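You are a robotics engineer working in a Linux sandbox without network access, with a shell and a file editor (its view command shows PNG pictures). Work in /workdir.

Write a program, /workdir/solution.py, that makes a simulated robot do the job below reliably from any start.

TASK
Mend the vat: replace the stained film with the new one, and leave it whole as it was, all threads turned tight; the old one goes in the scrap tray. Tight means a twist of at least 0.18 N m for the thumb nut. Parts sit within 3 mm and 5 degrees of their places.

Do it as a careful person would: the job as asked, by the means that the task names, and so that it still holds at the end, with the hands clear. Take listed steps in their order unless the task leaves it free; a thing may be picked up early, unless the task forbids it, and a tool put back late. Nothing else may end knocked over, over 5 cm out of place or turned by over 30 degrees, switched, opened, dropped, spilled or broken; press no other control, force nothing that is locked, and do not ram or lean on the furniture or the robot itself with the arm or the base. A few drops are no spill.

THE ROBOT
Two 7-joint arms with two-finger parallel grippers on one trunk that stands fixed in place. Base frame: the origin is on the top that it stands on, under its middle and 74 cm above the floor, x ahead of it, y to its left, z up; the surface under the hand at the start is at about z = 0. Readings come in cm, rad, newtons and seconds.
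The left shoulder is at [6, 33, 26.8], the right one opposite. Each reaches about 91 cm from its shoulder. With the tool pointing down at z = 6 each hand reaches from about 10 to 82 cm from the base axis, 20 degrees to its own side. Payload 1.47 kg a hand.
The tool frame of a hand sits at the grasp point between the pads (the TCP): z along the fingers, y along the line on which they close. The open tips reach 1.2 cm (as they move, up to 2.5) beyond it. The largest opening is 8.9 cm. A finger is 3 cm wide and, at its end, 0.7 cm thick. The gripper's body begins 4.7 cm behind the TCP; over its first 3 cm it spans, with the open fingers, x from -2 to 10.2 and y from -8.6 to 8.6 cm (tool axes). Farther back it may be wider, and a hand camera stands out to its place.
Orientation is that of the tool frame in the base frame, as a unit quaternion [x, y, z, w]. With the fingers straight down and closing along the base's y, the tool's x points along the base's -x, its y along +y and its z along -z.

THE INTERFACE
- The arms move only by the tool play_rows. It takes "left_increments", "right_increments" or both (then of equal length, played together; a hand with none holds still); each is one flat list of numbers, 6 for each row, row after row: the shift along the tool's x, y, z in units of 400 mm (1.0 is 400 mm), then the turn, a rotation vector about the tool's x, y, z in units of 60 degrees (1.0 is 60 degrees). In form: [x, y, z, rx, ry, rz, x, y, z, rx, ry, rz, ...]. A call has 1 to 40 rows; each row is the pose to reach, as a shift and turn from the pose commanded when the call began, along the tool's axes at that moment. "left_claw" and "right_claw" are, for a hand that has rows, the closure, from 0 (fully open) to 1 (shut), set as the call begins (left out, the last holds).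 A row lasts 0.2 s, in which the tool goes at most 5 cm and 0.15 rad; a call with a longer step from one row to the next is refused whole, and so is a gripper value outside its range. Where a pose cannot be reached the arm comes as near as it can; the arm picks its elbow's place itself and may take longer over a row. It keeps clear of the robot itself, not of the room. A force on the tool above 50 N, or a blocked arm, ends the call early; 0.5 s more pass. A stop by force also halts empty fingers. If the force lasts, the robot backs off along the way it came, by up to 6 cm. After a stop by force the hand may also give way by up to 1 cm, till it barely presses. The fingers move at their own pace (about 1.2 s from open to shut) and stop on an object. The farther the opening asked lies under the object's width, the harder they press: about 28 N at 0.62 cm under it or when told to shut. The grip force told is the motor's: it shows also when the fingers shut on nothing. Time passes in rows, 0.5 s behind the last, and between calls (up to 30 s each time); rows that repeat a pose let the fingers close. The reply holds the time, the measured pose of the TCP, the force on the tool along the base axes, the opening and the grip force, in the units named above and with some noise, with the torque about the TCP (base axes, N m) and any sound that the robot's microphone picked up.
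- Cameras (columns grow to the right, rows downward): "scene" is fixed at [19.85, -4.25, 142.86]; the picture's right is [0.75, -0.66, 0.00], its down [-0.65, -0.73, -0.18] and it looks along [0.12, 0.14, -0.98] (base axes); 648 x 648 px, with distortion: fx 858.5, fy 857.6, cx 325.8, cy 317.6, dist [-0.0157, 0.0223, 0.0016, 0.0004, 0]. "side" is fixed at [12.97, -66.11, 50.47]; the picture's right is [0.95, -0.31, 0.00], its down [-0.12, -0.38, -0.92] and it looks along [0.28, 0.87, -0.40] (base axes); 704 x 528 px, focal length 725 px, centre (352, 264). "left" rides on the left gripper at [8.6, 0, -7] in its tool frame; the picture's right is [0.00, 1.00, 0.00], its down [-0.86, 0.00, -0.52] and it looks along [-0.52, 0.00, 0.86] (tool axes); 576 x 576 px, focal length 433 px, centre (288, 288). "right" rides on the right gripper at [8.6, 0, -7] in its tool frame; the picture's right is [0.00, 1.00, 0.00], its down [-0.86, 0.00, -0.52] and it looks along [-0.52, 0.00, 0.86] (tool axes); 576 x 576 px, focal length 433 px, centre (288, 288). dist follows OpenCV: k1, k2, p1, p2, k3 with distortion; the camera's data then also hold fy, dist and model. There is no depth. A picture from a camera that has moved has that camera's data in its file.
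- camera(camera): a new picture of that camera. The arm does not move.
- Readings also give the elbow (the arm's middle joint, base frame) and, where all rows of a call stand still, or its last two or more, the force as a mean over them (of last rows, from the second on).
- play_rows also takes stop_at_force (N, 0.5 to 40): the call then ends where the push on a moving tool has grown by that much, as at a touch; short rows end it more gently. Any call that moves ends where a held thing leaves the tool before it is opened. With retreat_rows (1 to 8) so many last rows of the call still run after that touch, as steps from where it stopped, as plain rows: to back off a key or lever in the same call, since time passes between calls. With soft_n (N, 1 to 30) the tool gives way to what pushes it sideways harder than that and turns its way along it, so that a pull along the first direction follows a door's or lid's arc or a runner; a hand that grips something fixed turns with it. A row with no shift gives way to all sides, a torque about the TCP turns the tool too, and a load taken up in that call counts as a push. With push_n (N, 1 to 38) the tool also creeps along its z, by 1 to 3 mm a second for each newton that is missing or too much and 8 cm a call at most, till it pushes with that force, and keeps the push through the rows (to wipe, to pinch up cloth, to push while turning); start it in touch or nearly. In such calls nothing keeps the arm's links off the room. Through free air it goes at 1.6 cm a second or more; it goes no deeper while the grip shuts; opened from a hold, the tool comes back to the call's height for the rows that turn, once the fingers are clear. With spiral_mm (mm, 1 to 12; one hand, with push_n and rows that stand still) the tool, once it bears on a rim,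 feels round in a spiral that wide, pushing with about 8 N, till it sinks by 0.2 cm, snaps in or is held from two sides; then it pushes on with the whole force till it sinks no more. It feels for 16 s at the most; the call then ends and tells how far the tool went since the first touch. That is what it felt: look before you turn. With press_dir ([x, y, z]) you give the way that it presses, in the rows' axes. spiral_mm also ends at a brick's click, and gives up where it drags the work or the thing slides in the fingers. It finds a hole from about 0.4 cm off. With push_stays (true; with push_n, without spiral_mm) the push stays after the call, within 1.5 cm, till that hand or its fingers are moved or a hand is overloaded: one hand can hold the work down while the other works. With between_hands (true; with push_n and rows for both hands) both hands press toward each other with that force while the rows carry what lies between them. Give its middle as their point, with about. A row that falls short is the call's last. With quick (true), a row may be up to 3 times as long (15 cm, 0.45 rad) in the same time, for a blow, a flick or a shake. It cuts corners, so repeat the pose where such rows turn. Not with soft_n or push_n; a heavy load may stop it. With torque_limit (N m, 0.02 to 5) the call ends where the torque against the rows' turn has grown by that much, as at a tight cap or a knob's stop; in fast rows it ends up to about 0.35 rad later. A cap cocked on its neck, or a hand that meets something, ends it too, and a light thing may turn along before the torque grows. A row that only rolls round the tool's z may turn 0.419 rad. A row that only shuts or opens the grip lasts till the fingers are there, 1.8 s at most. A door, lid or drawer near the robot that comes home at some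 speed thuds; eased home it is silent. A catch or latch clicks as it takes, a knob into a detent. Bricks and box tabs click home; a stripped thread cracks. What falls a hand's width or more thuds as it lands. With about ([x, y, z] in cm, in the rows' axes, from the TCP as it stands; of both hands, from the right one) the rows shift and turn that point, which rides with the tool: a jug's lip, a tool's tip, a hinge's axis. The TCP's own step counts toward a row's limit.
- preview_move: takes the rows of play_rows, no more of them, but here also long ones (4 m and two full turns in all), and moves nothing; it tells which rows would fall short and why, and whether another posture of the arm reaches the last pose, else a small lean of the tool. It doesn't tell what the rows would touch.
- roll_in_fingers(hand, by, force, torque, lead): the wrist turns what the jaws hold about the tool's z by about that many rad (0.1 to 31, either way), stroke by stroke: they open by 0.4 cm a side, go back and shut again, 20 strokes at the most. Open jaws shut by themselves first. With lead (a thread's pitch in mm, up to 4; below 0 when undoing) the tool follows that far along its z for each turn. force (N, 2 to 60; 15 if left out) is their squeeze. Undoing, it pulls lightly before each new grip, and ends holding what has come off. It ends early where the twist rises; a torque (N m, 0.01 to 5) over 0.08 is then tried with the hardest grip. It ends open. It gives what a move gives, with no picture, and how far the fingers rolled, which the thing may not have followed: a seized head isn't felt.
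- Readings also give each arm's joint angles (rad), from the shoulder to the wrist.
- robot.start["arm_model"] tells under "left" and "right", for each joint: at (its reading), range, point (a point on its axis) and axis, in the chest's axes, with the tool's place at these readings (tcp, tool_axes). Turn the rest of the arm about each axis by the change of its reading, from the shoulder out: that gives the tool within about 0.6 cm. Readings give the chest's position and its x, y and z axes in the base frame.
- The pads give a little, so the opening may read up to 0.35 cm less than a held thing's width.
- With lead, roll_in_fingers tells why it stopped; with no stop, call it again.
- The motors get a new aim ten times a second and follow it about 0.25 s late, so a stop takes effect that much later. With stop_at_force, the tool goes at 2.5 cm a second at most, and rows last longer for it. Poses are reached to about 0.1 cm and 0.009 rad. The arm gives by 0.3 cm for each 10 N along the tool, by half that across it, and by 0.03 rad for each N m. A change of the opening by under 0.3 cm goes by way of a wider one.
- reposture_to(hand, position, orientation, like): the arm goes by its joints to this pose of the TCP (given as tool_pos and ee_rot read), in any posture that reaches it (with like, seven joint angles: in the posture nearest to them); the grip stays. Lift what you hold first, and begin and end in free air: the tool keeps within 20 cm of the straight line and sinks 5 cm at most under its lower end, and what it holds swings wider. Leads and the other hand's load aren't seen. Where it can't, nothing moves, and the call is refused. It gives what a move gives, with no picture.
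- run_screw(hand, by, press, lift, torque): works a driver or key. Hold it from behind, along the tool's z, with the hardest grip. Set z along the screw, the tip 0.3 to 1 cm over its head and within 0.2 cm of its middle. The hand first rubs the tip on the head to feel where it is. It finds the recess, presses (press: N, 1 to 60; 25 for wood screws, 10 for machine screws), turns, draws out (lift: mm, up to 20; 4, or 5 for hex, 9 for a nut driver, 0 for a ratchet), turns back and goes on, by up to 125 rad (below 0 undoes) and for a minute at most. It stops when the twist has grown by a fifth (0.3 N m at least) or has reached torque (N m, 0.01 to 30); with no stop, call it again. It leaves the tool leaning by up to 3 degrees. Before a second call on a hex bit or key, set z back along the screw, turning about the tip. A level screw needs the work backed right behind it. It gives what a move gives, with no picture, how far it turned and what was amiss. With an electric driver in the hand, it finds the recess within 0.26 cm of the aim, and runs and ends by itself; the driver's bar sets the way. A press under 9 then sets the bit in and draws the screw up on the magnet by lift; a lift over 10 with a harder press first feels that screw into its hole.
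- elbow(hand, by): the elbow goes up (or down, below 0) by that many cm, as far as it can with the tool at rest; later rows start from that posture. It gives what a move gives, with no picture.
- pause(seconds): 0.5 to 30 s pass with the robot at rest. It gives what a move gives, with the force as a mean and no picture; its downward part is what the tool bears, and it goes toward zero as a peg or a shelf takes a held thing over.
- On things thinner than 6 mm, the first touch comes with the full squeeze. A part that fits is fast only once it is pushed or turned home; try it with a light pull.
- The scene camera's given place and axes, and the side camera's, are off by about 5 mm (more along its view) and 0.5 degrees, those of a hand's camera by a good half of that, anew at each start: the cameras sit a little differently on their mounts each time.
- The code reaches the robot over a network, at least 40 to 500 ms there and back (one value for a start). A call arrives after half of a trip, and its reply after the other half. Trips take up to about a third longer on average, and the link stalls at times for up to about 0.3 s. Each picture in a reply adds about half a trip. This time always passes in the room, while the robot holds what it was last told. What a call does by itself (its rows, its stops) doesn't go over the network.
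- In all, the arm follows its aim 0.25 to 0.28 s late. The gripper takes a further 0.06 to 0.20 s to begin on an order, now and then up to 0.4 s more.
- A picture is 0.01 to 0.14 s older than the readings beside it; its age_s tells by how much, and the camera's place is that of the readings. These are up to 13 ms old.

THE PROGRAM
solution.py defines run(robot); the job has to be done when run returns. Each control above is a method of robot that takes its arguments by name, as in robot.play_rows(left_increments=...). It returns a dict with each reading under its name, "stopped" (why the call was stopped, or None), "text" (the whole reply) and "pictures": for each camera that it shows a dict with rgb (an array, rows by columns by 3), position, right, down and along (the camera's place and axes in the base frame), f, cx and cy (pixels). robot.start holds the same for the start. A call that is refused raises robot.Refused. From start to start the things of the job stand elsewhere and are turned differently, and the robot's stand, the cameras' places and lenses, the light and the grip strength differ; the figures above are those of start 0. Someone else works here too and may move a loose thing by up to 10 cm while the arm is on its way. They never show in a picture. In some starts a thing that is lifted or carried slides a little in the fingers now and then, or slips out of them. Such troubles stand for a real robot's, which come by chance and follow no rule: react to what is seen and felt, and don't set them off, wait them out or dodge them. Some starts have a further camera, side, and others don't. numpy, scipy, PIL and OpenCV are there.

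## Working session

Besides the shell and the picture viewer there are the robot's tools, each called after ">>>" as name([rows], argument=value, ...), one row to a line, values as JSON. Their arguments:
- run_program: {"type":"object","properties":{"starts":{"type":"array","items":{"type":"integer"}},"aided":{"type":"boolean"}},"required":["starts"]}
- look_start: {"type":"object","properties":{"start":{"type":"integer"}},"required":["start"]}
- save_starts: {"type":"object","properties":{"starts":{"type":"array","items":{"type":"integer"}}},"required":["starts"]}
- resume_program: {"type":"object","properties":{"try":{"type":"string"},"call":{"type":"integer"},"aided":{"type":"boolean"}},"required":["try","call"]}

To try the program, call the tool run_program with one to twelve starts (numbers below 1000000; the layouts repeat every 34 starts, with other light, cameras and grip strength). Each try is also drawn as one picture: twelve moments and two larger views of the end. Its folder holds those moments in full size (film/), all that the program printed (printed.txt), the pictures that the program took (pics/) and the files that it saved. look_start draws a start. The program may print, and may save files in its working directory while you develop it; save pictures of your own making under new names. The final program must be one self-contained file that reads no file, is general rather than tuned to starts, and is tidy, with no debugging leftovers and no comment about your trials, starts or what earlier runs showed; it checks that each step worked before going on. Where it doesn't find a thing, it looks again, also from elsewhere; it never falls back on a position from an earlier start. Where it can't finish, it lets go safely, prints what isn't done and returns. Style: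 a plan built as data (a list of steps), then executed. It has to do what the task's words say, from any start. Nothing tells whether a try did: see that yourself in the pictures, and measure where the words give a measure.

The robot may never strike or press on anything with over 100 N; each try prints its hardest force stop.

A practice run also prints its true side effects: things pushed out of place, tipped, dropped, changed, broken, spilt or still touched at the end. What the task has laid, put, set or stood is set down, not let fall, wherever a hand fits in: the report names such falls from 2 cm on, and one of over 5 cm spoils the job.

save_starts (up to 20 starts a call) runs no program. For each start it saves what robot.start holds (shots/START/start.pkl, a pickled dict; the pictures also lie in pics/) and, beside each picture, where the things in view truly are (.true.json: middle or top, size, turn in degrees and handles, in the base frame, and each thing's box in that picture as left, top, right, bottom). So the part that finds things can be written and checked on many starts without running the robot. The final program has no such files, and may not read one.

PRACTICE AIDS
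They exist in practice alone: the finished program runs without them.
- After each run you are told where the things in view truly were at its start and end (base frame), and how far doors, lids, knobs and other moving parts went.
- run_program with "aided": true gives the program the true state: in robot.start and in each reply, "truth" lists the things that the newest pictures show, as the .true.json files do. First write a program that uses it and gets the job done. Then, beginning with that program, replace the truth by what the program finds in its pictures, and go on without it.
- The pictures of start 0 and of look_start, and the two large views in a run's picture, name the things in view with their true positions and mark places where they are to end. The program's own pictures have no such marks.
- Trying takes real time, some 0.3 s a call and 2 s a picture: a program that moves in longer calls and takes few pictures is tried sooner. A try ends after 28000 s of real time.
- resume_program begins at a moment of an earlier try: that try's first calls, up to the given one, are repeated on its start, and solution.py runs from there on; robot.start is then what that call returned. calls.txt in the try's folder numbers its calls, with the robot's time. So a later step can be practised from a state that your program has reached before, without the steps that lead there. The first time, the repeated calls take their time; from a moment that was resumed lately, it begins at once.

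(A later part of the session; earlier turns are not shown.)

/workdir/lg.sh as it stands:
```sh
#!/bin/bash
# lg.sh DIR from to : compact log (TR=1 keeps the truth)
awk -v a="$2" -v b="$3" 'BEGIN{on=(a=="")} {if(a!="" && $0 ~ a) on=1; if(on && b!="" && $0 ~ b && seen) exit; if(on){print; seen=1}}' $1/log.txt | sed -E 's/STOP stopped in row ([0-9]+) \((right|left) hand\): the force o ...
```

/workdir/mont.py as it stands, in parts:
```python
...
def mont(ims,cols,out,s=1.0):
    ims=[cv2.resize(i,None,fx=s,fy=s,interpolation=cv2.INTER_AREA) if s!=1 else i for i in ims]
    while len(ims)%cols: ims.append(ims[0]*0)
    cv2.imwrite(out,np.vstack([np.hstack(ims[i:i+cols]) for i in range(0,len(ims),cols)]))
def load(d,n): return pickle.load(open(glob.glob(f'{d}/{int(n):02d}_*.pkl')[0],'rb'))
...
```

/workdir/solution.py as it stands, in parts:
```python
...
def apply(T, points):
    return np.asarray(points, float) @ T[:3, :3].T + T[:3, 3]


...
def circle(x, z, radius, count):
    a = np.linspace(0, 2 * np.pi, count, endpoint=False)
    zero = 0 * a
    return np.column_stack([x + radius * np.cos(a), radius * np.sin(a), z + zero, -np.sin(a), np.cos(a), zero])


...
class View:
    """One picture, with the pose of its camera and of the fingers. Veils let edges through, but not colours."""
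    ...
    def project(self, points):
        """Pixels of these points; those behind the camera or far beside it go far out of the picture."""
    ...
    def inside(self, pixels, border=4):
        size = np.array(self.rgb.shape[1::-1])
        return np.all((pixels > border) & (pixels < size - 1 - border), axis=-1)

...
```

```bash
cd /workdir; for s in 31 33 5; do echo "== $s"; ./lg.sh runs/015_start$s "STEP put on the new" | grep -E "STEP|insert|seated|TROUBLE|force=(6|3)\.0|held|foot alone" | head -48; done
```

```text
== 31
STEP put on the new film
held new film <36.56 -40.54 1.56 y9.4 t0.1> m0.94 n233 c0.97 (0.05 -0.11 -0.06 | 0.05 0.09 0.77)
held new film <22.99 -19.24 6.57 y-36.7 t0.3> m0.87 n234 c0.96 (0.01 -0.00 -0.00 | 0.12 0.07 -0.13)
foot alone <23.13 -19.14 0.00 y143.1 t0.0> m0.81 n272 c0.96 (0.00 -0.00 0.00 | -0.00 0.00 -0.00)
insert 0 False (-0.01 -0.01 -0.48 | -0.15 -0.22 -0.05)
410.7 r play8 force=6.0 p [27.05,-16.78,4.27] psi -36.62 tilt 0.3 F [1.1,-0.3,-1.3] T [0.01,0.03,-0.01] op 0.97/27 J [0.6,0.1,1.3]
412.8 r play10 force=3.0 p [27.05,-16.76,3.7] psi -36.62 tilt 0.3 F [-0.5,-0.6,1.1] T [-0.01,-0.05,0.0] op 0.97/27 J [0.6,0.1,1.3] TOUCH r7
seated (0.01 0.01 0.09 | -0.18 0.04 -0.05)
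STEP put on the seal
held seal <14.98 8.95 1.63 y-90.3 t0.1> m0.92 n218 c0.97 (0.00 -0.02 -0.07 | -0.08 0.20 0.25)
held seal <23.05 -19.13 6.58 y143.0 t0.5> m0.91 n198 c0.96 (-0.06 -0.04 0.02 | 0.09 -0.01 -0.08)
foot alone <23.10 -19.13 0.00 y143.1 t0.0> m0.54 n185 c0.94 (0.03 0.01 0.00 | -0.00 0.00 0.09)
insert 0 False (0.04 -0.05 -0.50 | 0.31 -0.22 -0.00)
450.3 r play6 force=6.0 p [25.64,-15.8,5.0] psi -36.62 tilt 0.5 F [-0.1,0.2,-0.3] T [0.01,0.04,0.04] op 0.88/27 J [0.7,0.0,1.3]
452.4 r play9 force=3.0 p [25.7,-15.76,4.51] psi -36.72 tilt 0.3 F [0.2,-0.3,-0.3] T [0.0,-0.08,0.01] op 0.88/28 J [0.7,0.0,1.3] TOUCH r7
seated (0.07 0.05 0.05 | -0.09 0.04 -0.11)
STEP put on the wall
held wall <35.95 -10.07 1.74 y129.9 t0.5> m0.49 n189 c0.95 (0.05 -0.02 -0.16 | -0.05 -0.59 -0.07)
held wall <23.08 -19.11 6.69 y142.8 t0.7> m0.59 n187 c0.75 (-0.05 -0.02 -0.00 | 0.01 -0.57 0.27)
foot alone <23.11 -19.16 0.00 y143.2 t0.0> m0.69 n176 c0.95 (0.04 -0.02 0.00 | -0.00 0.00 0.12)
insert 0 False (-0.04 -0.02 -0.47 | -0.42 0.23 -0.04)
482.8 r play4 force=6.0 p [27.01,-16.85,6.39] psi -36.26 tilt 0.7 F [1.4,0.8,-2.0] T [0.14,0.05,-0.08] op 0.81/28 J [0.6,0.0,1.3] TOUCH r4
seated (0.00 -0.01 0.86 | 0.05 0.56 0.18)
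TROUBLE the wall sticks on the studs
held wall <22.97 -19.05 6.33 y142.9 t0.3> m0.57 n179 c0.76 (-0.01 -0.06 0.19 | 0.17 -0.05 -0.03)
foot alone <23.11 -19.19 0.00 y143.4 t0.0> m0.69 n178 c0.95 (0.02 -0.01 0.00 | -0.00 0.00 0.12)
insert 0 False (-0.07 0.04 -0.50 | -0.11 -0.12 -0.09)
498.7 r play3 force=6.0 p [26.99,-16.92,6.39] psi -36.36 tilt 0.7 F [0.3,-0.4,-1.1] T [0.11,0.03,0.02] op 0.81/27 J [0.6,0.0,1.3]
500.2 r play10 force=3.0 p [26.99,-16.91,6.3] psi -36.37 tilt 0.8 F [-0.1,1.0,-0.8] T [0.16,0.1,0.03] op 0.81/28 J [0.6,0.0,1.3] TOUCH r4
seated (0.01 -0.00 0.59 | 0.03 0.68 -0.09)
TROUBLE the wall sticks on the studs
held wall <23.12 -19.27 6.44 y143.3 t0.7> m0.77 n191 c0.76 (0.04 -0.01 0.15 | 0.06 0.50 -0.00)
foot alone <23.13 -19.20 0.01 y143.4 t0.0> m0.62 n171 c0.95 (0.02 -0.01 0.00 | -0.00 0.00 0.08)
insert 0 False (-0.01 -0.00 -0.54 | -0.28 0.02 -0.15)
517.1 r play3 force=6.0 p [27.0,-16.86,6.44] psi -36.00 tilt 0.6 F [-0.1,-0.1,-2.0] T [0.07,-0.14,0.04] op 0.81/28 J [0.6,0.1,1.3]
518.4 r play10 force=3.0 p [27.02,-16.85,6.45] psi -36.00 tilt 0.6 F [-0.1,0.2,-3.7] T [0.08,-0.11,-0.01] op 0.81/27 J [0.6,0.1,1.3] TOUCH r3
seated (0.04 0.06 0.61 | 0.11 0.13 0.32)
TROUBLE the wall sticks on the studs
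held wall <23.12 -19.19 6.67 y143.1 t0.6> m0.83 n217 c0.77 (-0.03 -0.00 -0.05 | 0.38 0.08 0.13)
foot alone <23.09 -19.18 0.01 y143.5 t0.0> m0.62 n172 c0.95 (0.02 -0.00 0.00 | -0.00 0.00 0.08)
insert 0 False (-0.08 0.02 -0.55 | 0.05 -0.06 -0.27)
535.5 r play3 force=6.0 p [27.0,-16.86,6.41] psi -35.90 tilt 1.1 F [0.7,-0.3,-2.2] T [0.1,-0.12,-0.05] op 0.81/28 J [0.6,0.1,1.3]
536.6 r play10 force=3.0 p [27.01,-16.86,6.36] psi -35.90 tilt 1.1 F [-0.4,0.2,-2.7] T [0.1,-0.13,-0.04] op 0.81/27 J [0.6,0.1,1.3] TOUCH r2
seated (0.03 0.03 0.60 | -0.24 -0.20 0.20)
TROUBLE the wall sticks on the studs
held wall <23.02 -19.18 6.55 y143.2 t0.2> m0.79 n218 c0.76 (-0.01 0.01 0.05 | -0.21 -0.09 -0.03)
foot alone <23.08 -19.18 0.01 y143.5 t0.0> m0.60 n177 c0.95 (0.01 0.00 0.00 | -0.00 0.00 0.10)
insert 0 False (-0.03 -0.02 -0.48 | 0.15 0.07 -0.21)
== 33
STEP put on the new film
held new film <24.02 -32.24 1.63 y171.7 t0.3> m0.90 n271 c0.97 (0.06 0.03 -0.14 | 0.10 0.21 0.06)
held new film <29.63 -16.04 6.47 y-117.2 t1.9> m0.82 n297 c0.98 (-0.05 -0.04 0.12 | -1.10 1.73 -0.12)
foot alone <29.43 -15.98 0.00 y63.1 t0.0> m0.77 n234 c0.96 (0.00 0.00 0.00 | 0.00 -0.00 -0.00)
insert 0 True (0.08 0.01 -0.59 | 0.14 -0.07 -0.17)
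408.7 r play8 force=6.0 p [27.25,-11.05,5.98] psi 62.82 tilt 1.9 F [-0.2,1.0,-0.5] T [0.03,0.05,0.01] op 1.04/28 J [1.1,-0.3,-0.2] TOUCH r6
seated (0.07 0.03 2.31 | 0.14 -0.07 -0.17)
TROUBLE the new film sticks on the studs
held new film <29.65 -15.99 6.85 y-116.5 t0.4> m0.58 n259 c0.97 (0.01 0.02 -0.19 | -0.48 0.45 -0.17)
foot alone <29.47 -16.00 0.00 y63.2 t0.0> m0.82 n232 c0.93 (0.00 0.00 0.00 | -0.00 -0.00 0.00)
insert 0 False (-0.14 0.02 -0.53 | -0.32 -0.29 -0.05)
424.5 r play8 force=6.0 p [27.26,-11.05,4.14] psi 62.80 tilt 2.6 F [-2.4,0.4,1.4] T [-0.02,0.06,0.02] op 0.97/28 J [1.1,-0.3,-0.3]
426.0 r play10 force=3.0 p [27.24,-11.06,3.76] psi 62.75 tilt 2.5 F [-0.1,0.6,-0.3] T [0.07,0.04,-0.01] op 0.97/27 J [1.1,-0.3,-0.3] TOUCH r5
seated (0.01 0.03 0.28 | 0.23 -0.09 -0.12)
STEP put on the seal
held seal <14.19 11.71 1.66 y90.2 t0.2> m0.93 n267 c0.98 (0.01 -0.02 -0.08 | -0.06 0.16 -0.08)
held seal <29.53 -15.95 6.39 y63.1 t0.1> m0.90 n263 c0.96 (0.00 -0.01 0.01 | -0.15 -0.05 0.05)
foot alone <29.34 -15.92 0.00 y62.8 t0.0> m0.63 n168 c0.89 (-0.02 0.03 -0.00 | -0.00 0.00 -0.20)
insert 0 True (0.01 0.06 0.03 | 0.30 -0.29 0.29)
held seal <29.42 -15.84 6.65 y62.6 t0.2> m0.90 n274 c0.96 (-0.00 0.04 -0.04 | -0.04 -0.10 -0.00)
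foot alone <29.35 -15.92 0.00 y62.8 t0.0> m0.75 n166 c0.40 (-0.01 0.01 0.00 | -0.00 0.00 -0.19)
insert 1 True (-0.06 0.02 0.07 | -0.28 -0.17 -0.33)
held seal <29.40 -15.84 6.59 y62.4 t0.2> m0.91 n284 c0.97 (-0.00 0.02 0.02 | -0.16 0.04 -0.00)
foot alone <29.36 -15.95 0.00 y62.8 t0.0> m0.70 n163 c0.42 (-0.02 0.01 0.00 | -0.00 0.00 -0.19)
insert 2 False (0.07 -0.08 -0.53 | -0.05 0.11 0.14)
473.1 r play6 force=6.0 p [34.08,-16.22,5.15] psi 62.57 tilt 1.2 F [1.4,-1.0,4.5] T [-0.32,0.25,0.12] op 0.91/27 J [0.9,-0.4,-0.5]
474.8 r play11 force=3.0 p [34.04,-16.27,4.87] psi 62.67 tilt 0.7 F [0.1,-0.5,1.5] T [-0.03,0.09,-0.01] op 0.95/28 J [0.9,-0.4,-0.5] TOUCH r5
seated (0.07 0.01 0.47 | -0.40 0.03 0.05)
TROUBLE the seal sticks on the studs
held seal <29.54 -16.11 6.41 y62.8 t0.4> m0.57 n294 c0.96 (0.02 -0.01 0.15 | -0.12 -0.01 0.02)
foot alone <29.38 -15.94 0.00 y62.9 t0.0> m0.69 n179 c0.89 (-0.00 0.01 0.00 | -0.00 0.00 -0.11)
insert 0 True (-0.07 0.13 0.10 | -0.11 -0.00 -0.02)
held seal <29.48 -15.94 6.59 y63.0 t1.7> m0.53 n338 c0.96 (-0.03 0.03 0.01 | -1.32 -0.18 -0.15)
foot alone <29.38 -15.93 0.00 y62.8 t0.0> m0.72 n181 c0.35 (-0.00 0.00 0.00 | -0.00 0.00 -0.17)
insert 1 False (0.05 0.02 -0.55 | -0.31 0.19 0.24)
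499.8 r play6 force=6.0 p [34.1,-16.26,5.14] psi 62.57 tilt 1.8 F [1.6,-3.3,0.7] T [-0.11,0.07,0.2] op 0.93/28 J [0.9,-0.4,-0.6]
501.0 r play10 force=3.0 p [34.07,-16.28,5.07] psi 62.67 tilt 1.8 F [-0.2,-0.4,1.2] T [-0.05,0.05,0.03] op 0.93/28 J [0.9,-0.4,-0.6] TOUCH r3
seated (0.05 0.02 0.61 | -0.21 0.25 0.24)
TROUBLE the seal sticks on the studs
held seal <29.36 -15.89 6.53 y62.7 t1.2> m0.62 n297 c0.96 (-0.00 0.02 0.00 | -1.04 -0.09 -0.10)
foot alone <29.36 -15.93 0.01 y62.7 t0.0> m0.56 n187 c0.95 (0.01 0.00 0.00 | -0.00 0.00 -0.19)
insert 0 True (0.09 0.12 -0.00 | 0.14 0.06 0.15)
held seal <29.23 -15.95 6.66 y62.7 t1.1> m0.62 n297 c0.96 (0.01 -0.01 -0.02 | -1.01 -0.42 0.12)
foot alone <29.39 -15.94 0.01 y62.9 t0.0> m0.65 n196 c0.95 (0.02 -0.02 0.00 | -0.00 0.00 0.07)
insert 1 True (-0.07 -0.08 -0.34 | 0.39 -0.24 -0.19)
held seal <29.31 -15.92 6.55 y62.7 t0.5> m0.59 n300 c0.96 (-0.02 0.00 0.04 | -0.60 -0.26 -0.01)
foot alone <29.35 -15.97 0.01 y63.2 t0.0> m0.66 n191 c0.95 (0.02 -0.02 0.00 | -0.00 0.00 0.12)
insert 2 False (0.03 -0.05 -0.39 | -0.01 0.07 -0.31)
== 5
STEP put on the new film
TROUBLE the right hand met something on its way down
held new film <21.84 -18.90 1.73 y165.8 t0.2> m0.82 n256 c0.97 (0.01 -0.02 -0.13 | 0.15 0.17 0.07)
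held new film <31.64 1.66 6.58 y-109.7 t1.4> m0.78 n275 c0.97 (-0.00 0.03 -0.10 | -1.54 -0.17 0.12)
foot alone <31.82 1.76 0.00 y70.8 t0.0> m0.68 n302 c0.68 (0.00 -0.00 0.00 | 0.00 -0.00 -0.01)
insert 0 False (0.01 0.03 -0.49 | -0.10 0.18 -0.20)
418.6 r play8 force=6.0 p [28.39,4.9,5.94] psi 70.46 tilt 1.6 F [0.9,-1.0,-1.1] T [0.02,0.0,0.01] op 1.03/27 J [0.9,0.1,-0.2] TOUCH r6
seated (0.02 0.07 2.37 | -0.16 -0.14 -0.36)
TROUBLE the new film sticks on the studs
held new film <31.89 1.73 6.85 y-108.9 t1.8> m0.86 n232 c0.97 (-0.00 0.02 -0.16 | -2.07 0.09 -0.05)
foot alone <31.79 1.76 0.00 y70.8 t0.0> m0.70 n245 c0.59 (-0.00 0.00 0.00 | -0.00 -0.00 -0.00)
insert 0 False (0.02 0.04 -0.56 | -0.24 -0.08 0.22)
435.8 r play8 force=6.0 p [28.41,4.81,5.94] psi 70.95 tilt 3.7 F [0.0,0.3,-0.5] T [0.04,0.01,0.0] op 1.05/27 J [0.9,0.1,-0.3] TOUCH r6
seated (-0.01 -0.01 2.38 | 0.08 -0.13 0.21)
TROUBLE the new film sticks on the studs
held new film <31.63 1.83 6.62 y-109.5 t0.5> m0.87 n230 c0.97 (-0.05 -0.01 -0.01 | -0.32 -0.37 0.13)
foot alone <31.77 1.75 0.00 y70.7 t0.0> m0.73 n227 c0.93 (-0.00 -0.00 0.00 | -0.00 -0.00 -0.00)
insert 0 True (0.05 -0.03 -0.17 | -0.26 -0.08 0.12)
held new film <31.83 1.81 6.60 y-109.0 t0.4> m0.91 n235 c0.97 (0.06 -0.06 0.04 | 0.53 0.06 -0.15)
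foot alone <31.77 1.77 0.00 y70.8 t0.0> m0.69 n206 c0.89 (-0.00 -0.00 0.00 | -0.00 -0.00 -0.00)
insert 1 False (-0.01 0.11 -0.55 | -0.12 -0.08 -0.01)
466.5 r play8 force=6.0 p [28.48,4.83,4.19] psi 70.71 tilt 3.9 F [-0.5,-0.5,-1.0] T [0.01,0.04,-0.02] op 1.01/27 J [0.9,0.1,-0.3]
468.7 r play10 force=3.0 p [28.48,4.83,3.68] psi 70.70 tilt 3.5 F [0.7,0.4,0.1] T [0.04,-0.07,0.02] op 1.01/27 J [0.9,0.1,-0.3] TOUCH r8
seated (0.03 0.04 0.09 | 0.04 -0.11 -0.01)
STEP put on the seal
held seal <41.07 -21.97 1.52 y90.2 t0.3> m0.94 n243 c0.97 (0.01 -0.03 -0.06 | 0.18 0.06 -0.07)
held seal <31.87 1.82 6.74 y70.9 t0.3> m0.91 n245 c0.97 (-0.01 0.00 -0.02 | 0.03 0.07 -0.02)
foot alone <31.75 1.77 0.00 y70.8 t0.0> m0.65 n196 c0.90 (-0.04 0.00 0.00 | 0.00 -0.00 -0.13)
insert 0 False (-0.05 -0.08 -0.55 | -0.32 -0.22 -0.10)
502.7 r play6 force=6.0 p [28.42,4.97,5.19] psi 70.88 tilt 1.0 F [-0.4,0.2,3.6] T [-0.42,0.06,-0.05] op 0.91/28 J [0.9,0.1,-0.2]
504.6 r play11 force=3.0 p [28.39,4.94,4.9] psi 70.88 tilt 0.8 F [-1.0,1.1,1.3] T [-0.27,0.1,0.01] op 0.96/27 J [0.9,0.1,-0.2] TOUCH r6
seated (0.02 0.00 0.45 | -0.36 0.03 0.15)
TROUBLE the seal sticks on the studs
held seal <31.67 1.90 6.56 y70.8 t1.0> m0.61 n265 c0.97 (0.07 -0.01 0.04 | 0.99 -0.08 0.10)
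foot alone <31.77 1.79 0.01 y70.7 t0.0> m0.66 n186 c0.83 (-0.06 0.01 0.00 | 0.00 -0.00 -0.11)
insert 0 False (0.04 -0.08 -0.56 | -0.11 0.01 0.30)
519.2 r play6 force=6.0 p [28.34,4.86,5.75] psi 70.62 tilt 1.3 F [-1.6,0.5,-1.1] T [0.06,0.07,0.05] op 0.92/28 J [0.9,0.1,-0.1] TOUCH r6
seated (0.01 -0.04 1.33 | 0.16 -0.37 -0.10)
TROUBLE the seal sticks on the studs
held seal <31.64 1.83 6.44 y70.6 t1.0> m0.64 n265 c0.97 (-0.02 0.00 0.12 | 0.29 0.98 -0.18)
foot alone <31.80 1.73 0.01 y70.7 t0.0> m0.68 n188 c0.77 (-0.05 0.01 0.00 | -0.00 -0.00 -0.10)
insert 0 False (0.03 0.05 -0.39 | 0.15 -0.16 0.04)
536.3 r play6 force=6.0 p [28.35,4.89,5.0] psi 70.64 tilt 1.8 F [1.4,0.7,-1.3] T [0.04,0.02,0.06] op 0.92/27 J [0.9,0.1,-0.1]
538.0 r play9 force=3.0 p [28.37,4.97,4.82] psi 70.47 tilt 1.7 F [-0.9,-0.6,0.5] T [0.08,0.04,0.03] op 0.92/27 J [0.9,0.1,-0.1] TOUCH r5
seated (-0.00 0.05 0.33 | 0.31 -0.19 -0.12)
TROUBLE the seal sticks on the studs
held seal <31.84 1.75 6.46 y70.6 t0.1> m0.65 n247 c0.97 (-0.04 -0.03 0.05 | 0.21 -0.13 0.09)
foot alone <31.76 1.63 0.01 y70.8 t0.0> m0.70 n196 c0.88 (-0.05 0.01 0.00 | 0.00 -0.00 -0.15)
```

```bash
cd /workdir; cat lg.sh; cat mont.py; TR=1 W=400 ./lg.sh runs/015_start32 "STEP put on the seal" | grep pic | head; cat runs/015_start32/printed.txt
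```

```text
#!/bin/bash
# lg.sh DIR from to : compact log (TR=1 keeps the truth)
awk -v a="$2" -v b="$3" 'BEGIN{on=(a=="")} {if(a!="" && $0 ~ a) on=1; if(on && b!="" && $0 ~ b && seen) exit; if(on){print; seen=1}}' $1/log.txt | sed -E 's/STOP stopped in row ([0-9]+) \((right|left) hand\): the force on the tool changed.*/TOUCH r\1/; s/ +$//; s/^ +//; s/, /,/g' | if [ -z "$TR" ]; then sed -E 's/^(\[pic [0-9]+ [a-z]+\]).*/\1/'; else cat; fi | cut -c1-${W:-230}
import pickle,cv2,numpy as np,glob,sys
def mont(ims,cols,out,s=1.0):
    ims=[cv2.resize(i,None,fx=s,fy=s,interpolation=cv2.INTER_AREA) if s!=1 else i for i in ims]
    while len(ims)%cols: ims.append(ims[0]*0)
    cv2.imwrite(out,np.vstack([np.hstack(ims[i:i+cols]) for i in range(0,len(ims),cols)]))
def load(d,n): return pickle.load(open(glob.glob(f'{d}/{int(n):02d}_*.pkl')[0],'rb'))
if __name__=='__main__':
    d=sys.argv[1]; ims=[]
    for n in sys.argv[4:]:
        im=load(d,n)['pic']['rgb'][:,:,::-1].copy(); cv2.putText(im,n,(5,25),0,0.8,(0,0,255),2); ims.append(im)
    mont(ims,int(sys.argv[2]),'v/a.jpg',float(sys.argv[3]))
[pic 45 left] foot 33.9 -8.3 0.0 y-82; new 33.9 -8.4 0.9 y98; seal 39.9 37.1 0.0 y0; wall 20.0 -8.9 0.0 y-80; nut 27.0 6.0 0.0 y-117; nut 41.0 -23.0 0.0 y-15; stained 34.7 18.4 0.4 y0; tray 34.6 19.5 0.0 y0
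[pic 46 left] foot 33.9 -8.3 0.0 y-82; new 33.9 -8.4 0.9 y98; seal 39.9 37.1 1.5 y0; wall 20.0 -8.9 0.0 y-80; nut 27.0 6.0 0.0 y-117; nut 41.0 -23.0 0.0 y-15; stained 34.7 18.4 0.4 y0; tray 34.6 19.5 0.0 y0
[pic 47 left] foot 33.9 -8.3 0.0 y-82; new 33.9 -8.4 0.9 y98; seal 33.8 -8.4 6.6 y-82; wall 20.0 -8.9 0.0 y-80; nut 27.0 6.0 0.0 y-117; nut 41.0 -23.0 0.0 y-15; stained 34.7 18.4 0.4 y0; tray 34.6 19.5 0.0 y0
[pic 48 left] foot 33.9 -8.3 0.0 y-82; new 33.9 -8.4 0.9 y98; seal 33.8 -8.3 6.1 y-82 t5; wall 20.0 -8.9 0.0 y-80; nut 27.0 6.0 0.0 y-117; nut 41.0 -23.0 0.0 y-15; stained 34.7 18.4 0.4 y0; tray 34.6 19.5 0.0 y0
[pic 49 left] foot 33.9 -8.3 0.0 y-82; new 33.9 -8.4 0.9 y98; seal 33.9 -8.2 5.9 y-82 t5; wall 20.0 -8.9 0.0 y-80; nut 27.0 6.0 0.0 y-117; nut 41.0 -23.0 0.0 y-15; stained 34.7 18.4 0.4 y0; tray 34.6 19.5 0.0 y0
[pic 50 left] foot 33.9 -8.3 0.0 y-82; new 33.9 -8.4 0.9 y98; seal 33.9 -8.3 6.1 y-82 t7; wall 20.0 -8.9 0.0 y-80; nut 27.0 6.0 0.0 y-117; nut 41.0 -23.0 0.0 y-15; stained 34.7 18.4 0.4 y0; tray 34.6 19.5 0.0 y0
[pic 51 left] foot 33.9 -8.3 0.0 y-82; new 33.9 -8.4 0.9 y98; seal 33.8 -8.3 6.1 y-82 t5; wall 20.0 -8.9 0.0 y-80; nut 27.0 6.0 0.0 y-117; nut 41.0 -23.0 0.0 y-15; stained 34.7 18.4 0.4 y0; tray 34.6 19.5 0.0 y0
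[pic 52 left] foot 33.9 -8.3 0.0 y-82; new 33.9 -8.4 0.9 y98; seal 34.1 -8.3 6.1 y-82 t6; wall 20.0 -8.9 0.0 y-80; nut 27.0 6.0 0.0 y-117; nut 41.0 -23.0 0.0 y-15; stained 34.7 18.4 0.4 y0; tray 34.6 19.5 0.0 y0
put on the new film: the right hand did not arrive: stopped in row 7 (right hand): the held thing left the tool; the commanded pose is now the measured one
put on the seal: the seal sticks on the studs
put on the seal: the seal sticks on the studs
put on the seal: the seal sticks on the studs
put on the seal: the seal sticks on the studs
put on the seal: the seal sticks on the studs
put on the seal: the seal sticks on the studs
Not done: put on the seal; put on the wall; screw the first nut tight; screw the second nut tight; put the vat back in its place; take the hands away
```

```bash
cd /workdir; ./lg.sh runs/015_start5 "STEP put on the new" | head -60; grep -n "" runs/015_start5/calls.txt | sed -n '1,3p;225,262p' | cut -c1-160; cat e8.py | head -40
```

```text
STEP put on the new film
357.2 r play14 claw=0.73 p [24.35,-15.41,11.97] psi -14.14 tilt 0.3 F [0.1,-0.4,-0.7] T [-0.04,0.02,0.0] op 2.39/0 J [0.8,-0.1,1.0]
[pic 31 right]
sight new film <21.81 -18.92 0.00 y165.9 t0.0> m0.95 n447 c0.98
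359.2 r play2  p [24.7,-15.04,9.03] psi -14.14 tilt 0.3 F [-1.0,0.6,1.2] T [-0.03,0.0,-0.01] op 2.39/0 J [0.8,-0.1,1.1]
362.9 r play13 force=4.0 p [24.73,-15.35,2.7] psi -14.14 tilt 0.2 F [-0.1,-0.5,-0.4] T [-0.01,0.02,-0.03] op 2.39/0 J [0.8,-0.1,1.0] TOUCH r13
TROUBLE the right hand met something on its way down
364.2 r play1 claw=0.59 p [24.72,-15.35,2.69] psi -14.14 tilt 0.3 F [0.9,0.5,-0.2] T [0.03,0.01,0.01] op 3.72/0 J [0.8,-0.1,1.0]
368.7 r play19 force=15.0 p [24.68,-15.36,12.04] psi -14.14 tilt 0.2 F [-0.4,0.0,0.0] T [-0.01,0.03,-0.03] op 3.72/0 J [0.8,-0.0,1.0]
372.1 r play12 claw=0.0 p [31.14,0.67,25.75] psi 53.47 tilt 25.7 F [0.5,0.9,0.9] T [-0.02,0.04,0.0] op 8.89/0 J [1.1,-0.2,0.1]
[pic 32 right]
sight foot <31.73 1.71 0.00 y70.7 t0.0> m0.89 n596 c0.98
375.1 r play8 claw=0.0 p [24.56,-16.46,25.38] psi 41.76 tilt 14.5 F [0.7,-0.4,0.7] T [-0.03,0.01,-0.01] op 8.89/0 J [1.0,-0.2,0.2]
[pic 33 right]
sight new film <21.76 -18.91 0.00 y166.0 t0.0> m0.94 n484 c0.98
378.3 r play9 claw=0.0 p [42.05,-3.58,25.86] psi 38.88 tilt 25.4 F [-0.1,-0.1,0.6] T [0.01,0.02,0.0] op 8.89/0 J [1.0,-0.3,0.1]
[pic 34 right]
sight first nut <43.04 -2.96 0.00 y44.8 t0.0> m0.82 n110 c0.96
381.9 r play11 claw=0.0 p [30.82,-31.11,25.74] psi 4.36 tilt 26.0 F [-1.0,0.0,-0.5] T [-0.01,-0.02,0.03] op 8.89/0 J [0.4,-0.3,0.4]
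[pic 35 right]
sight second nut <32.04 -30.99 0.00 y0.1 t0.0> m0.82 n109 c0.96
385.9 r play13 claw=0.0 p [17.6,1.51,25.88] psi 71.33 tilt 25.5 F [-0.5,-0.5,-0.5] T [-0.02,0.01,-0.01] op 8.89/0 J [1.3,-0.1,0.1]
[pic 36 right]
sight wall <17.95 2.87 0.00 y69.9 t0.0> m0.87 n470 c0.98
389.7 r play12 claw=0.0 p [39.98,-22.21,25.53] psi 17.68 tilt 25.6 F [0.2,0.0,0.1] T [0.05,-0.02,0.0] op 8.89/0 J [0.6,-0.3,0.3]
[pic 37 right]
sight seal <41.02 -21.98 0.00 y90.1 t0.0> m0.98 n508 c0.98
393.0 r play9 claw=0.73 p [24.48,-15.23,11.72] psi -14.01 tilt 0.3 F [0.0,-0.7,-0.1] T [0.02,0.02,0.01] op 2.38/0 J [0.7,0.0,1.0]
[pic 38 right]
sight new film <21.82 -18.91 0.00 y165.9 t0.0> m0.95 n436 c0.98
394.7 r play2  p [24.81,-15.27,8.76] psi -14.01 tilt 0.3 F [0.0,-0.7,0.2] T [0.02,0.01,0.0] op 2.38/0 J [0.7,0.0,1.0]
397.8 r play12 force=4.0 p [24.51,-15.09,2.78] psi -14.01 tilt 0.3 F [-0.1,0.1,-0.4] T [0.04,-0.01,-0.05] op 2.38/0 J [0.7,0.0,1.0]
399.0 r play2  p [24.61,-15.16,2.8] psi -14.25 tilt 0.4 F [0.4,0.4,-0.4] T [-0.02,0.0,-0.01] op 2.38/0 J [0.7,0.0,1.0]
400.5 r play1 claw=1.0 p [24.61,-15.15,2.8] psi -14.25 tilt 0.4 F [0.0,0.5,0.5] T [0.03,-0.03,0.02] op 1.00/28 J [0.7,0.0,1.0]
402.0 r play4 force=9.0 p [24.62,-15.17,4.4] psi -14.25 tilt 0.4 F [-0.2,-0.4,-0.8] T [0.02,-0.04,0.02] op 1.00/28 J [0.7,0.0,1.0]
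[pic 39 right]
held new film <21.84 -18.90 1.73 y165.8 t0.2> m0.82 n256 c0.97 (0.01 -0.02 -0.13 | 0.15 0.17 0.07)
406.4 r play15  p [28.16,4.79,9.13] psi 70.37 tilt 0.3 F [-1.2,-0.1,-0.6] T [0.01,0.04,-0.02] op 1.00/28 J [1.0,0.1,-0.2]
[pic 40 right]
held new film <31.64 1.66 6.58 y-109.7 t1.4> m0.78 n275 c0.97 (-0.00 0.03 -0.10 | -1.54 -0.17 0.12)
sight foot <31.81 1.76 0.00 y70.8 t0.0> m0.68 n302 c0.68
search <19.46 3.25 0.00 y68.8 t0.0> m0.27 n346 c0.38
foot alone <31.82 1.76 0.00 y70.8 t0.0> m0.68 n302 c0.68 (0.00 -0.00 0.00 | 0.00 -0.00 -0.01)
408.6 r play2  p [28.42,4.87,7.95] psi 70.88 tilt 1.6 F [-0.3,0.9,-1.3] T [-0.01,0.02,-0.02] op 1.00/28 J [0.9,0.1,-0.2]
409.7 r play2  p [28.42,4.84,8.07] psi 70.88 tilt 1.6 F [-0.1,0.3,-0.9] T [0.01,0.02,-0.02] op 1.00/28 J [0.9,0.1,-0.2]
410.8 r play2  p [28.43,4.84,8.04] psi 70.94 tilt 2.0 F [0.4,0.3,-0.5] T [0.0,0.01,-0.02] op 1.00/28 J [0.9,0.1,-0.2]
411.9 r play2  p [28.33,4.81,8.09] psi 70.88 tilt 1.8 F [-0.5,0.8,-0.5] T [0.02,0.03,-0.01] op 1.00/27 J [0.9,0.1,-0.2]
413.1 r play2  p [28.31,4.8,7.97] psi 70.94 tilt 1.7 F [-0.2,-0.5,-0.5] T [0.02,0.04,0.0] op 1.00/28 J [0.9,0.1,-0.2]
414.2 r play2  p [28.44,4.8,8.01] psi 70.94 tilt 1.7 F [-0.4,-0.3,-0.9] T [0.03,0.06,-0.01] op 1.00/27 J [0.9,0.1,-0.2]
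416.7 r play9 force=2.5 p [28.38,4.86,7.18] psi 70.62 tilt 1.9 F [-0.2,-0.4,-0.4] T [0.05,0.01,-0.01] op 1.00/28 J [0.9,0.1,-0.2]
insert 0 False (0.01 0.03 -0.49 | -0.10 0.18 -0.20)
418.6 r play8 force=6.0 p [28.39,4.9,5.94] psi 70.46 tilt 1.6 F [0.9,-1.0,-1.1] T [0.02,0.0,0.01] op 1.03/27 J [0.9,0.1,-0.2] TOUCH r6
seated (0.02 0.07 2.37 | -0.16 -0.14 -0.36)
TROUBLE the new film sticks on the studs
421.9 r play13 force=15.0 p [28.38,4.92,12.09] psi 70.62 tilt 1.6 F [-0.1,-0.4,-0.8] T [0.01,0.04,0.0] op 1.03/28 J [0.9,0.1,-0.2]
423.4 r play3  p [28.43,4.8,9.38] psi 71.03 tilt 2.0 F [-0.7,-1.2,-0.5] T [0.03,0.04,0.0] op 1.03/27 J [0.9,0.1,-0.2]
[pic 41 right]
held new film <31.89 1.73 6.85 y-108.9 t1.8> m0.86 n232 c0.97 (-0.00 0.02 -0.16 | -2.07 0.09 -0.05)
sight foot <31.79 1.76 0.00 y70.8 t0.0> m0.70 n245 c0.59
search <18.94 4.12 0.00 y76.2 t0.0> m0.23 n275 c0.55
1:1 0.3 s preview_move
2:2 5.6 s play_rows
3:3 7.1 s play_rows
225:225 399.0 s play_rows
226:226 400.5 s play_rows
227:227 402.0 s play_rows
228:228 402.2 s camera
229:229 402.7 s preview_move
230:230 406.4 s play_rows
231:231 406.6 s camera
232:232 408.6 s play_rows
233:233 409.7 s play_rows
234:234 410.8 s play_rows
235:235 411.9 s play_rows
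236:236 413.1 s play_rows
237:237 414.2 s play_rows
238:238 416.7 s play_rows
239:239 418.6 s play_rows
240:240 421.9 s play_rows
241:241 422.1 s preview_move
242:242 423.4 s play_rows
243:243 423.6 s camera
244:244 425.6 s play_rows
245:245 426.7 s play_rows
246:246 427.8 s play_rows
247:247 428.9 s play_rows
248:248 430.0 s play_rows
249:249 431.2 s play_rows
250:250 433.9 s play_rows
251:251 435.8 s play_rows
252:252 439.1 s play_rows
253:253 439.3 s preview_move
254:254 440.6 s play_rows
255:255 440.8 s camera
256:256 442.9 s play_rows
257:257 444.0 s play_rows
258:258 445.1 s play_rows
259:259 446.3 s play_rows
260:260 447.4 s play_rows
261:261 448.5 s play_rows
262:262 451.0 s play_rows
def run(robot):
    import re
    job = Job(robot); h = job.hands['left']; o = job.hands['right']
    h.set_opening(4.0)
    def pv(h, poses):
        t = robot.preview_move(**{h.name + '_increments': rows_for(h.pose, poses)})['text']
        m = re.search(r'\(row (\d+): ([^;]*);', t)
        return (int(m.group(1)) - 1, m.group(2)[-14:]) if m else (len(poses) - 1, 'ok')
    out = open('pv.txt', 'w')
    ds = np.arange(30, 12, -0.5)
    travel(h, job.room, pointing_down((26, -12, 16), -1.9))
    for b in (35, 60, 80):
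        for off in (0, 0.5, 1.0, 1.6):
            line = []
            for z in (4, 8, 12, 16, 20, 26):
                u = heading(np.radians(b))
                i, why = pv(h, [pointing_down(o.base + d * u + z * UP, np.radians(b) + np.pi + off) for d in ds])
                line.append('%.1f%s' % (ds[i], why[-3:]))
            print('other', b, off, *line, file=out)
    travel(h, job.room, pointing_down((30, 15, 16), -0.6))
    for b in (-55, -20):
        for w in (-2.9, -2.5, -2, -1.2, 0, 1.2, 2, 2.5, 2.9):
            line = []
            for z in (4, 8, 12, 16, 20, 26):
                u = heading(np.radians(b))
                pre = [pointing_down(h.base + 30 * u + z * UP, np.radians(b) + w * k) for k in (0.33, 0.66)]
                i, why = pv(h, pre + [pointing_down(h.base + d * u + z * UP, np.radians(b) + w) for d in ds])
                line.append('%.1f%s' % (ds[max(0, i - 2)], why[-3:]))
            print('own', b, w, *line, file=out)
```

```bash
cd /workdir; TR=1 W=400 ./lg.sh runs/015_start5 "STEP put on the new" | grep -A1 "pic 4[0-9]" | grep -v "^--" | cut -c1-130; python3 - <<'E'
import mont,cv2,numpy as np
a=mont.load('runs/015_start5',40); b=mont.load('runs/015_start5',44)
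print([t for t in a['truth'] if t['name'] in('new film','vat foot')])
ims=[mont.load('runs/015_start5',n)['pic']['rgb'][:,:,::-1].copy() for n in (40,44)]
mont.mont(ims,2,'v/a.jpg',1.3)
E
```

```text
[pic 40 right] foot 31.8 1.7 0.0 y-109; new 31.6 1.6 6.3 y70 t2; seal 41.1 -22.0 0.0 y-90; wall 18.0 2.9 0.0 y-110; nut 43.0 -3.0 
held new film <31.64 1.66 6.58 y-109.7 t1.4> m0.78 n275 c0.97 (-0.00 0.03 -0.10 | -1.54 -0.17 0.12)
[pic 41 right] foot 31.8 1.7 0.0 y-109; new 31.8 1.7 6.6 y71 t2; seal 41.1 -22.0 0.0 y-90; wall 18.0 2.9 0.0 y-110; nut 43.0 -3.0 
held new film <31.89 1.73 6.85 y-108.9 t1.8> m0.86 n232 c0.97 (-0.00 0.02 -0.16 | -2.07 0.09 -0.05)
[pic 42 right] foot 31.8 1.7 0.0 y-109; new 31.6 1.8 6.4 y71 t1; seal 41.1 -22.0 0.0 y-90; wall 18.0 2.9 0.0 y-110; nut 43.0 -3.0 
held new film <31.63 1.83 6.62 y-109.5 t0.5> m0.87 n230 c0.97 (-0.05 -0.01 -0.01 | -0.32 -0.37 0.13)
[pic 43 right] foot 31.8 1.7 0.0 y-109; new 31.8 1.8 6.5 y71; seal 41.1 -22.0 0.0 y-90; wall 18.0 2.9 0.0 y-110; nut 43.0 -3.0 0.0
held new film <31.83 1.81 6.60 y-109.0 t0.4> m0.91 n235 c0.97 (0.06 -0.06 0.04 | 0.53 0.06 -0.15)
[pic 44 right] foot 31.8 1.7 0.0 y-109; new 31.8 1.8 0.9 y71; seal 41.1 -22.0 0.0 y-90; wall 18.0 2.9 0.0 y-110; nut 43.0 -3.0 0.0
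sight foot <31.80 1.75 0.00 y70.7 t0.0> m0.74 n832 c0.98
[pic 45 right] foot 31.8 1.7 0.0 y-109; new 31.8 1.8 0.9 y71; seal 41.1 -22.0 0.0 y-90; wall 18.0 2.9 0.0 y-110; nut 43.0 -3.0 0.0
sight seal <41.05 -21.96 0.00 y90.1 t0.0> m0.97 n433 c0.98
[pic 46 right] foot 31.8 1.7 0.0 y-109; new 31.8 1.8 0.9 y71; seal 41.1 -22.0 1.4 y-90; wall 18.0 2.9 0.0 y-110; nut 43.0 -3.0 0.0
held seal <41.07 -21.97 1.52 y90.2 t0.3> m0.94 n243 c0.97 (0.01 -0.03 -0.06 | 0.18 0.06 -0.07)
[pic 47 right] foot 31.8 1.7 0.0 y-109; new 31.8 1.8 0.9 y71; seal 31.9 1.8 6.7 y-109; wall 18.0 2.9 0.0 y-110; nut 43.0 -3.0 0.0 
held seal <31.87 1.82 6.74 y70.9 t0.3> m0.91 n245 c0.97 (-0.01 0.00 -0.02 | 0.03 0.07 -0.02)
[pic 48 right] foot 31.8 1.7 0.0 y-109; new 31.8 1.8 0.9 y71; seal 31.7 1.8 6.1 y-109 t5; wall 18.0 2.9 0.0 y-110; nut 43.0 -3.0 0
held seal <31.67 1.90 6.56 y70.8 t1.0> m0.61 n265 c0.97 (0.07 -0.01 0.04 | 0.99 -0.08 0.10)
[pic 49 right] foot 31.8 1.7 0.0 y-109; new 31.8 1.7 0.9 y71; seal 31.6 1.8 6.1 y-110 t5; wall 18.0 2.9 0.0 y-110; nut 43.0 -3.0 0
held seal <31.64 1.83 6.44 y70.6 t1.0> m0.64 n265 c0.97 (-0.02 0.00 0.12 | 0.29 0.98 -0.18)
[{'name': 'vat foot', 'centre': [31.8, 1.7, 2.5], 'size': [20.6, 10.4, 5.0], 'yaw': -109.0, 'tilt': 0, 'foot_top_z': [0.0, 5.0]}, {'name': 'new film', 'centre': [31.6, 1.6, 6.9], 'size': [20.6, 9.6, 0.9], 'yaw': 70.0, 'tilt': 2, 'foot_top_z': [6.3, 7.6]}]
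```

View /workdir/v/a.jpg

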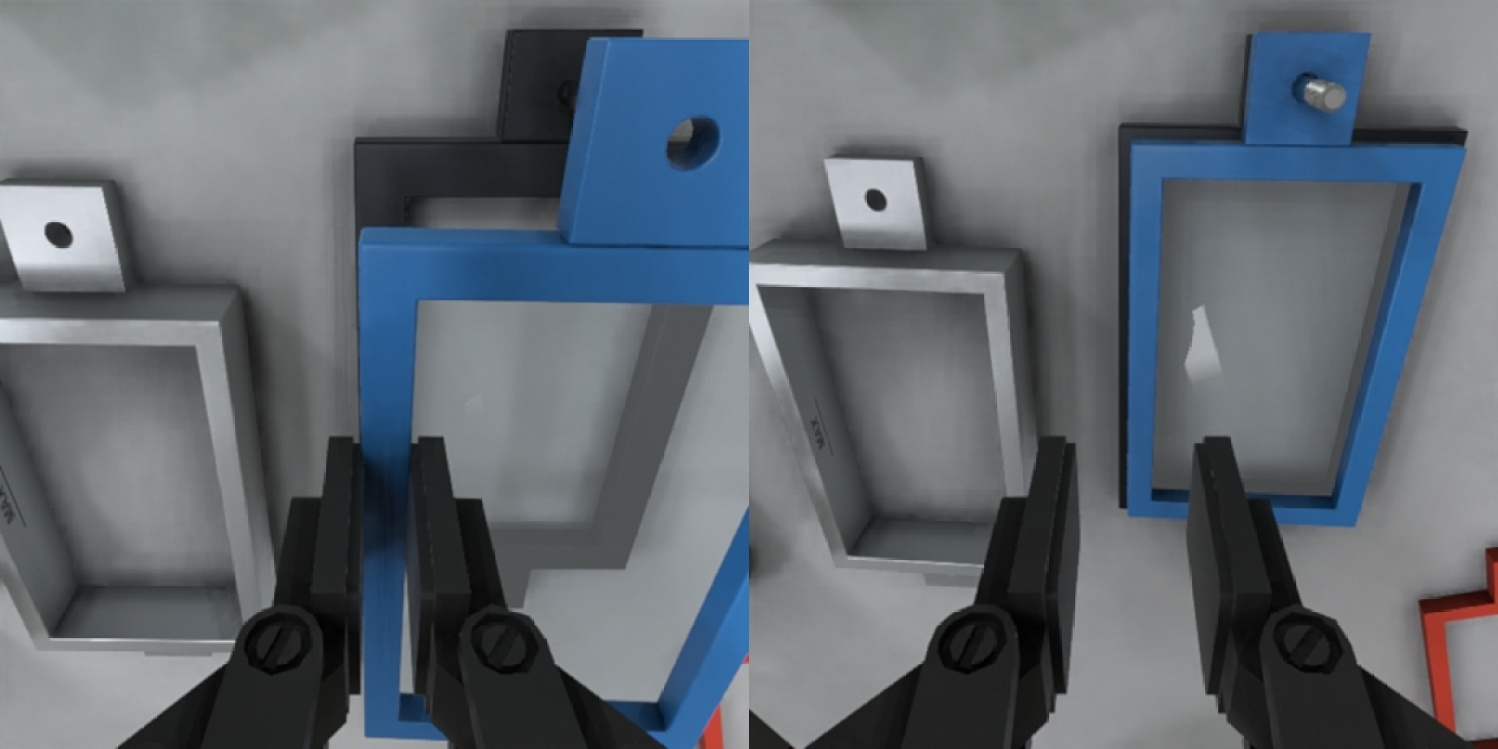

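```bash
cd /workdir; cat > t13.py <<'E'
import mont,cv2,numpy as np,sys
exec(open('solution.py').read().split('# ---- development only')[0])
ims=[]
for d,n in [('runs/015_start5',32),('runs/015_start32',39),('runs/015_start5',44),('runs/015_start32',44)]:
    a=mont.load(d,n); v=View(a['pic'],a['mount']); T=a['poses']['foot']
    for sx in (9,-9):
        c=v.project(apply(T,[(sx,0,3)]))[0]
        if not v.inside(c,30): continue
        s=8;r=30;x,y=int(c[0])-r,int(c[1])-r
        im=cv2.resize(a['pic']['rgb'][y:y+2*r,x:x+2*r,::-1],None,fx=s,fy=s,interpolation=cv2.INTER_CUBIC)
        for z in (0.9,2,3,3.3,4,5):
            p=(v.project(apply(T,[(sx,0,z)]))[0]-(x,y)+0.5)*s
            cv2.circle(im,tuple(int(k) for k in p),2,(0,0,255),-1)
        ims.append(im)
mont.mont(ims,3,'v/a.jpg')
E
python3 t13.py
```

```text
(no output)
```

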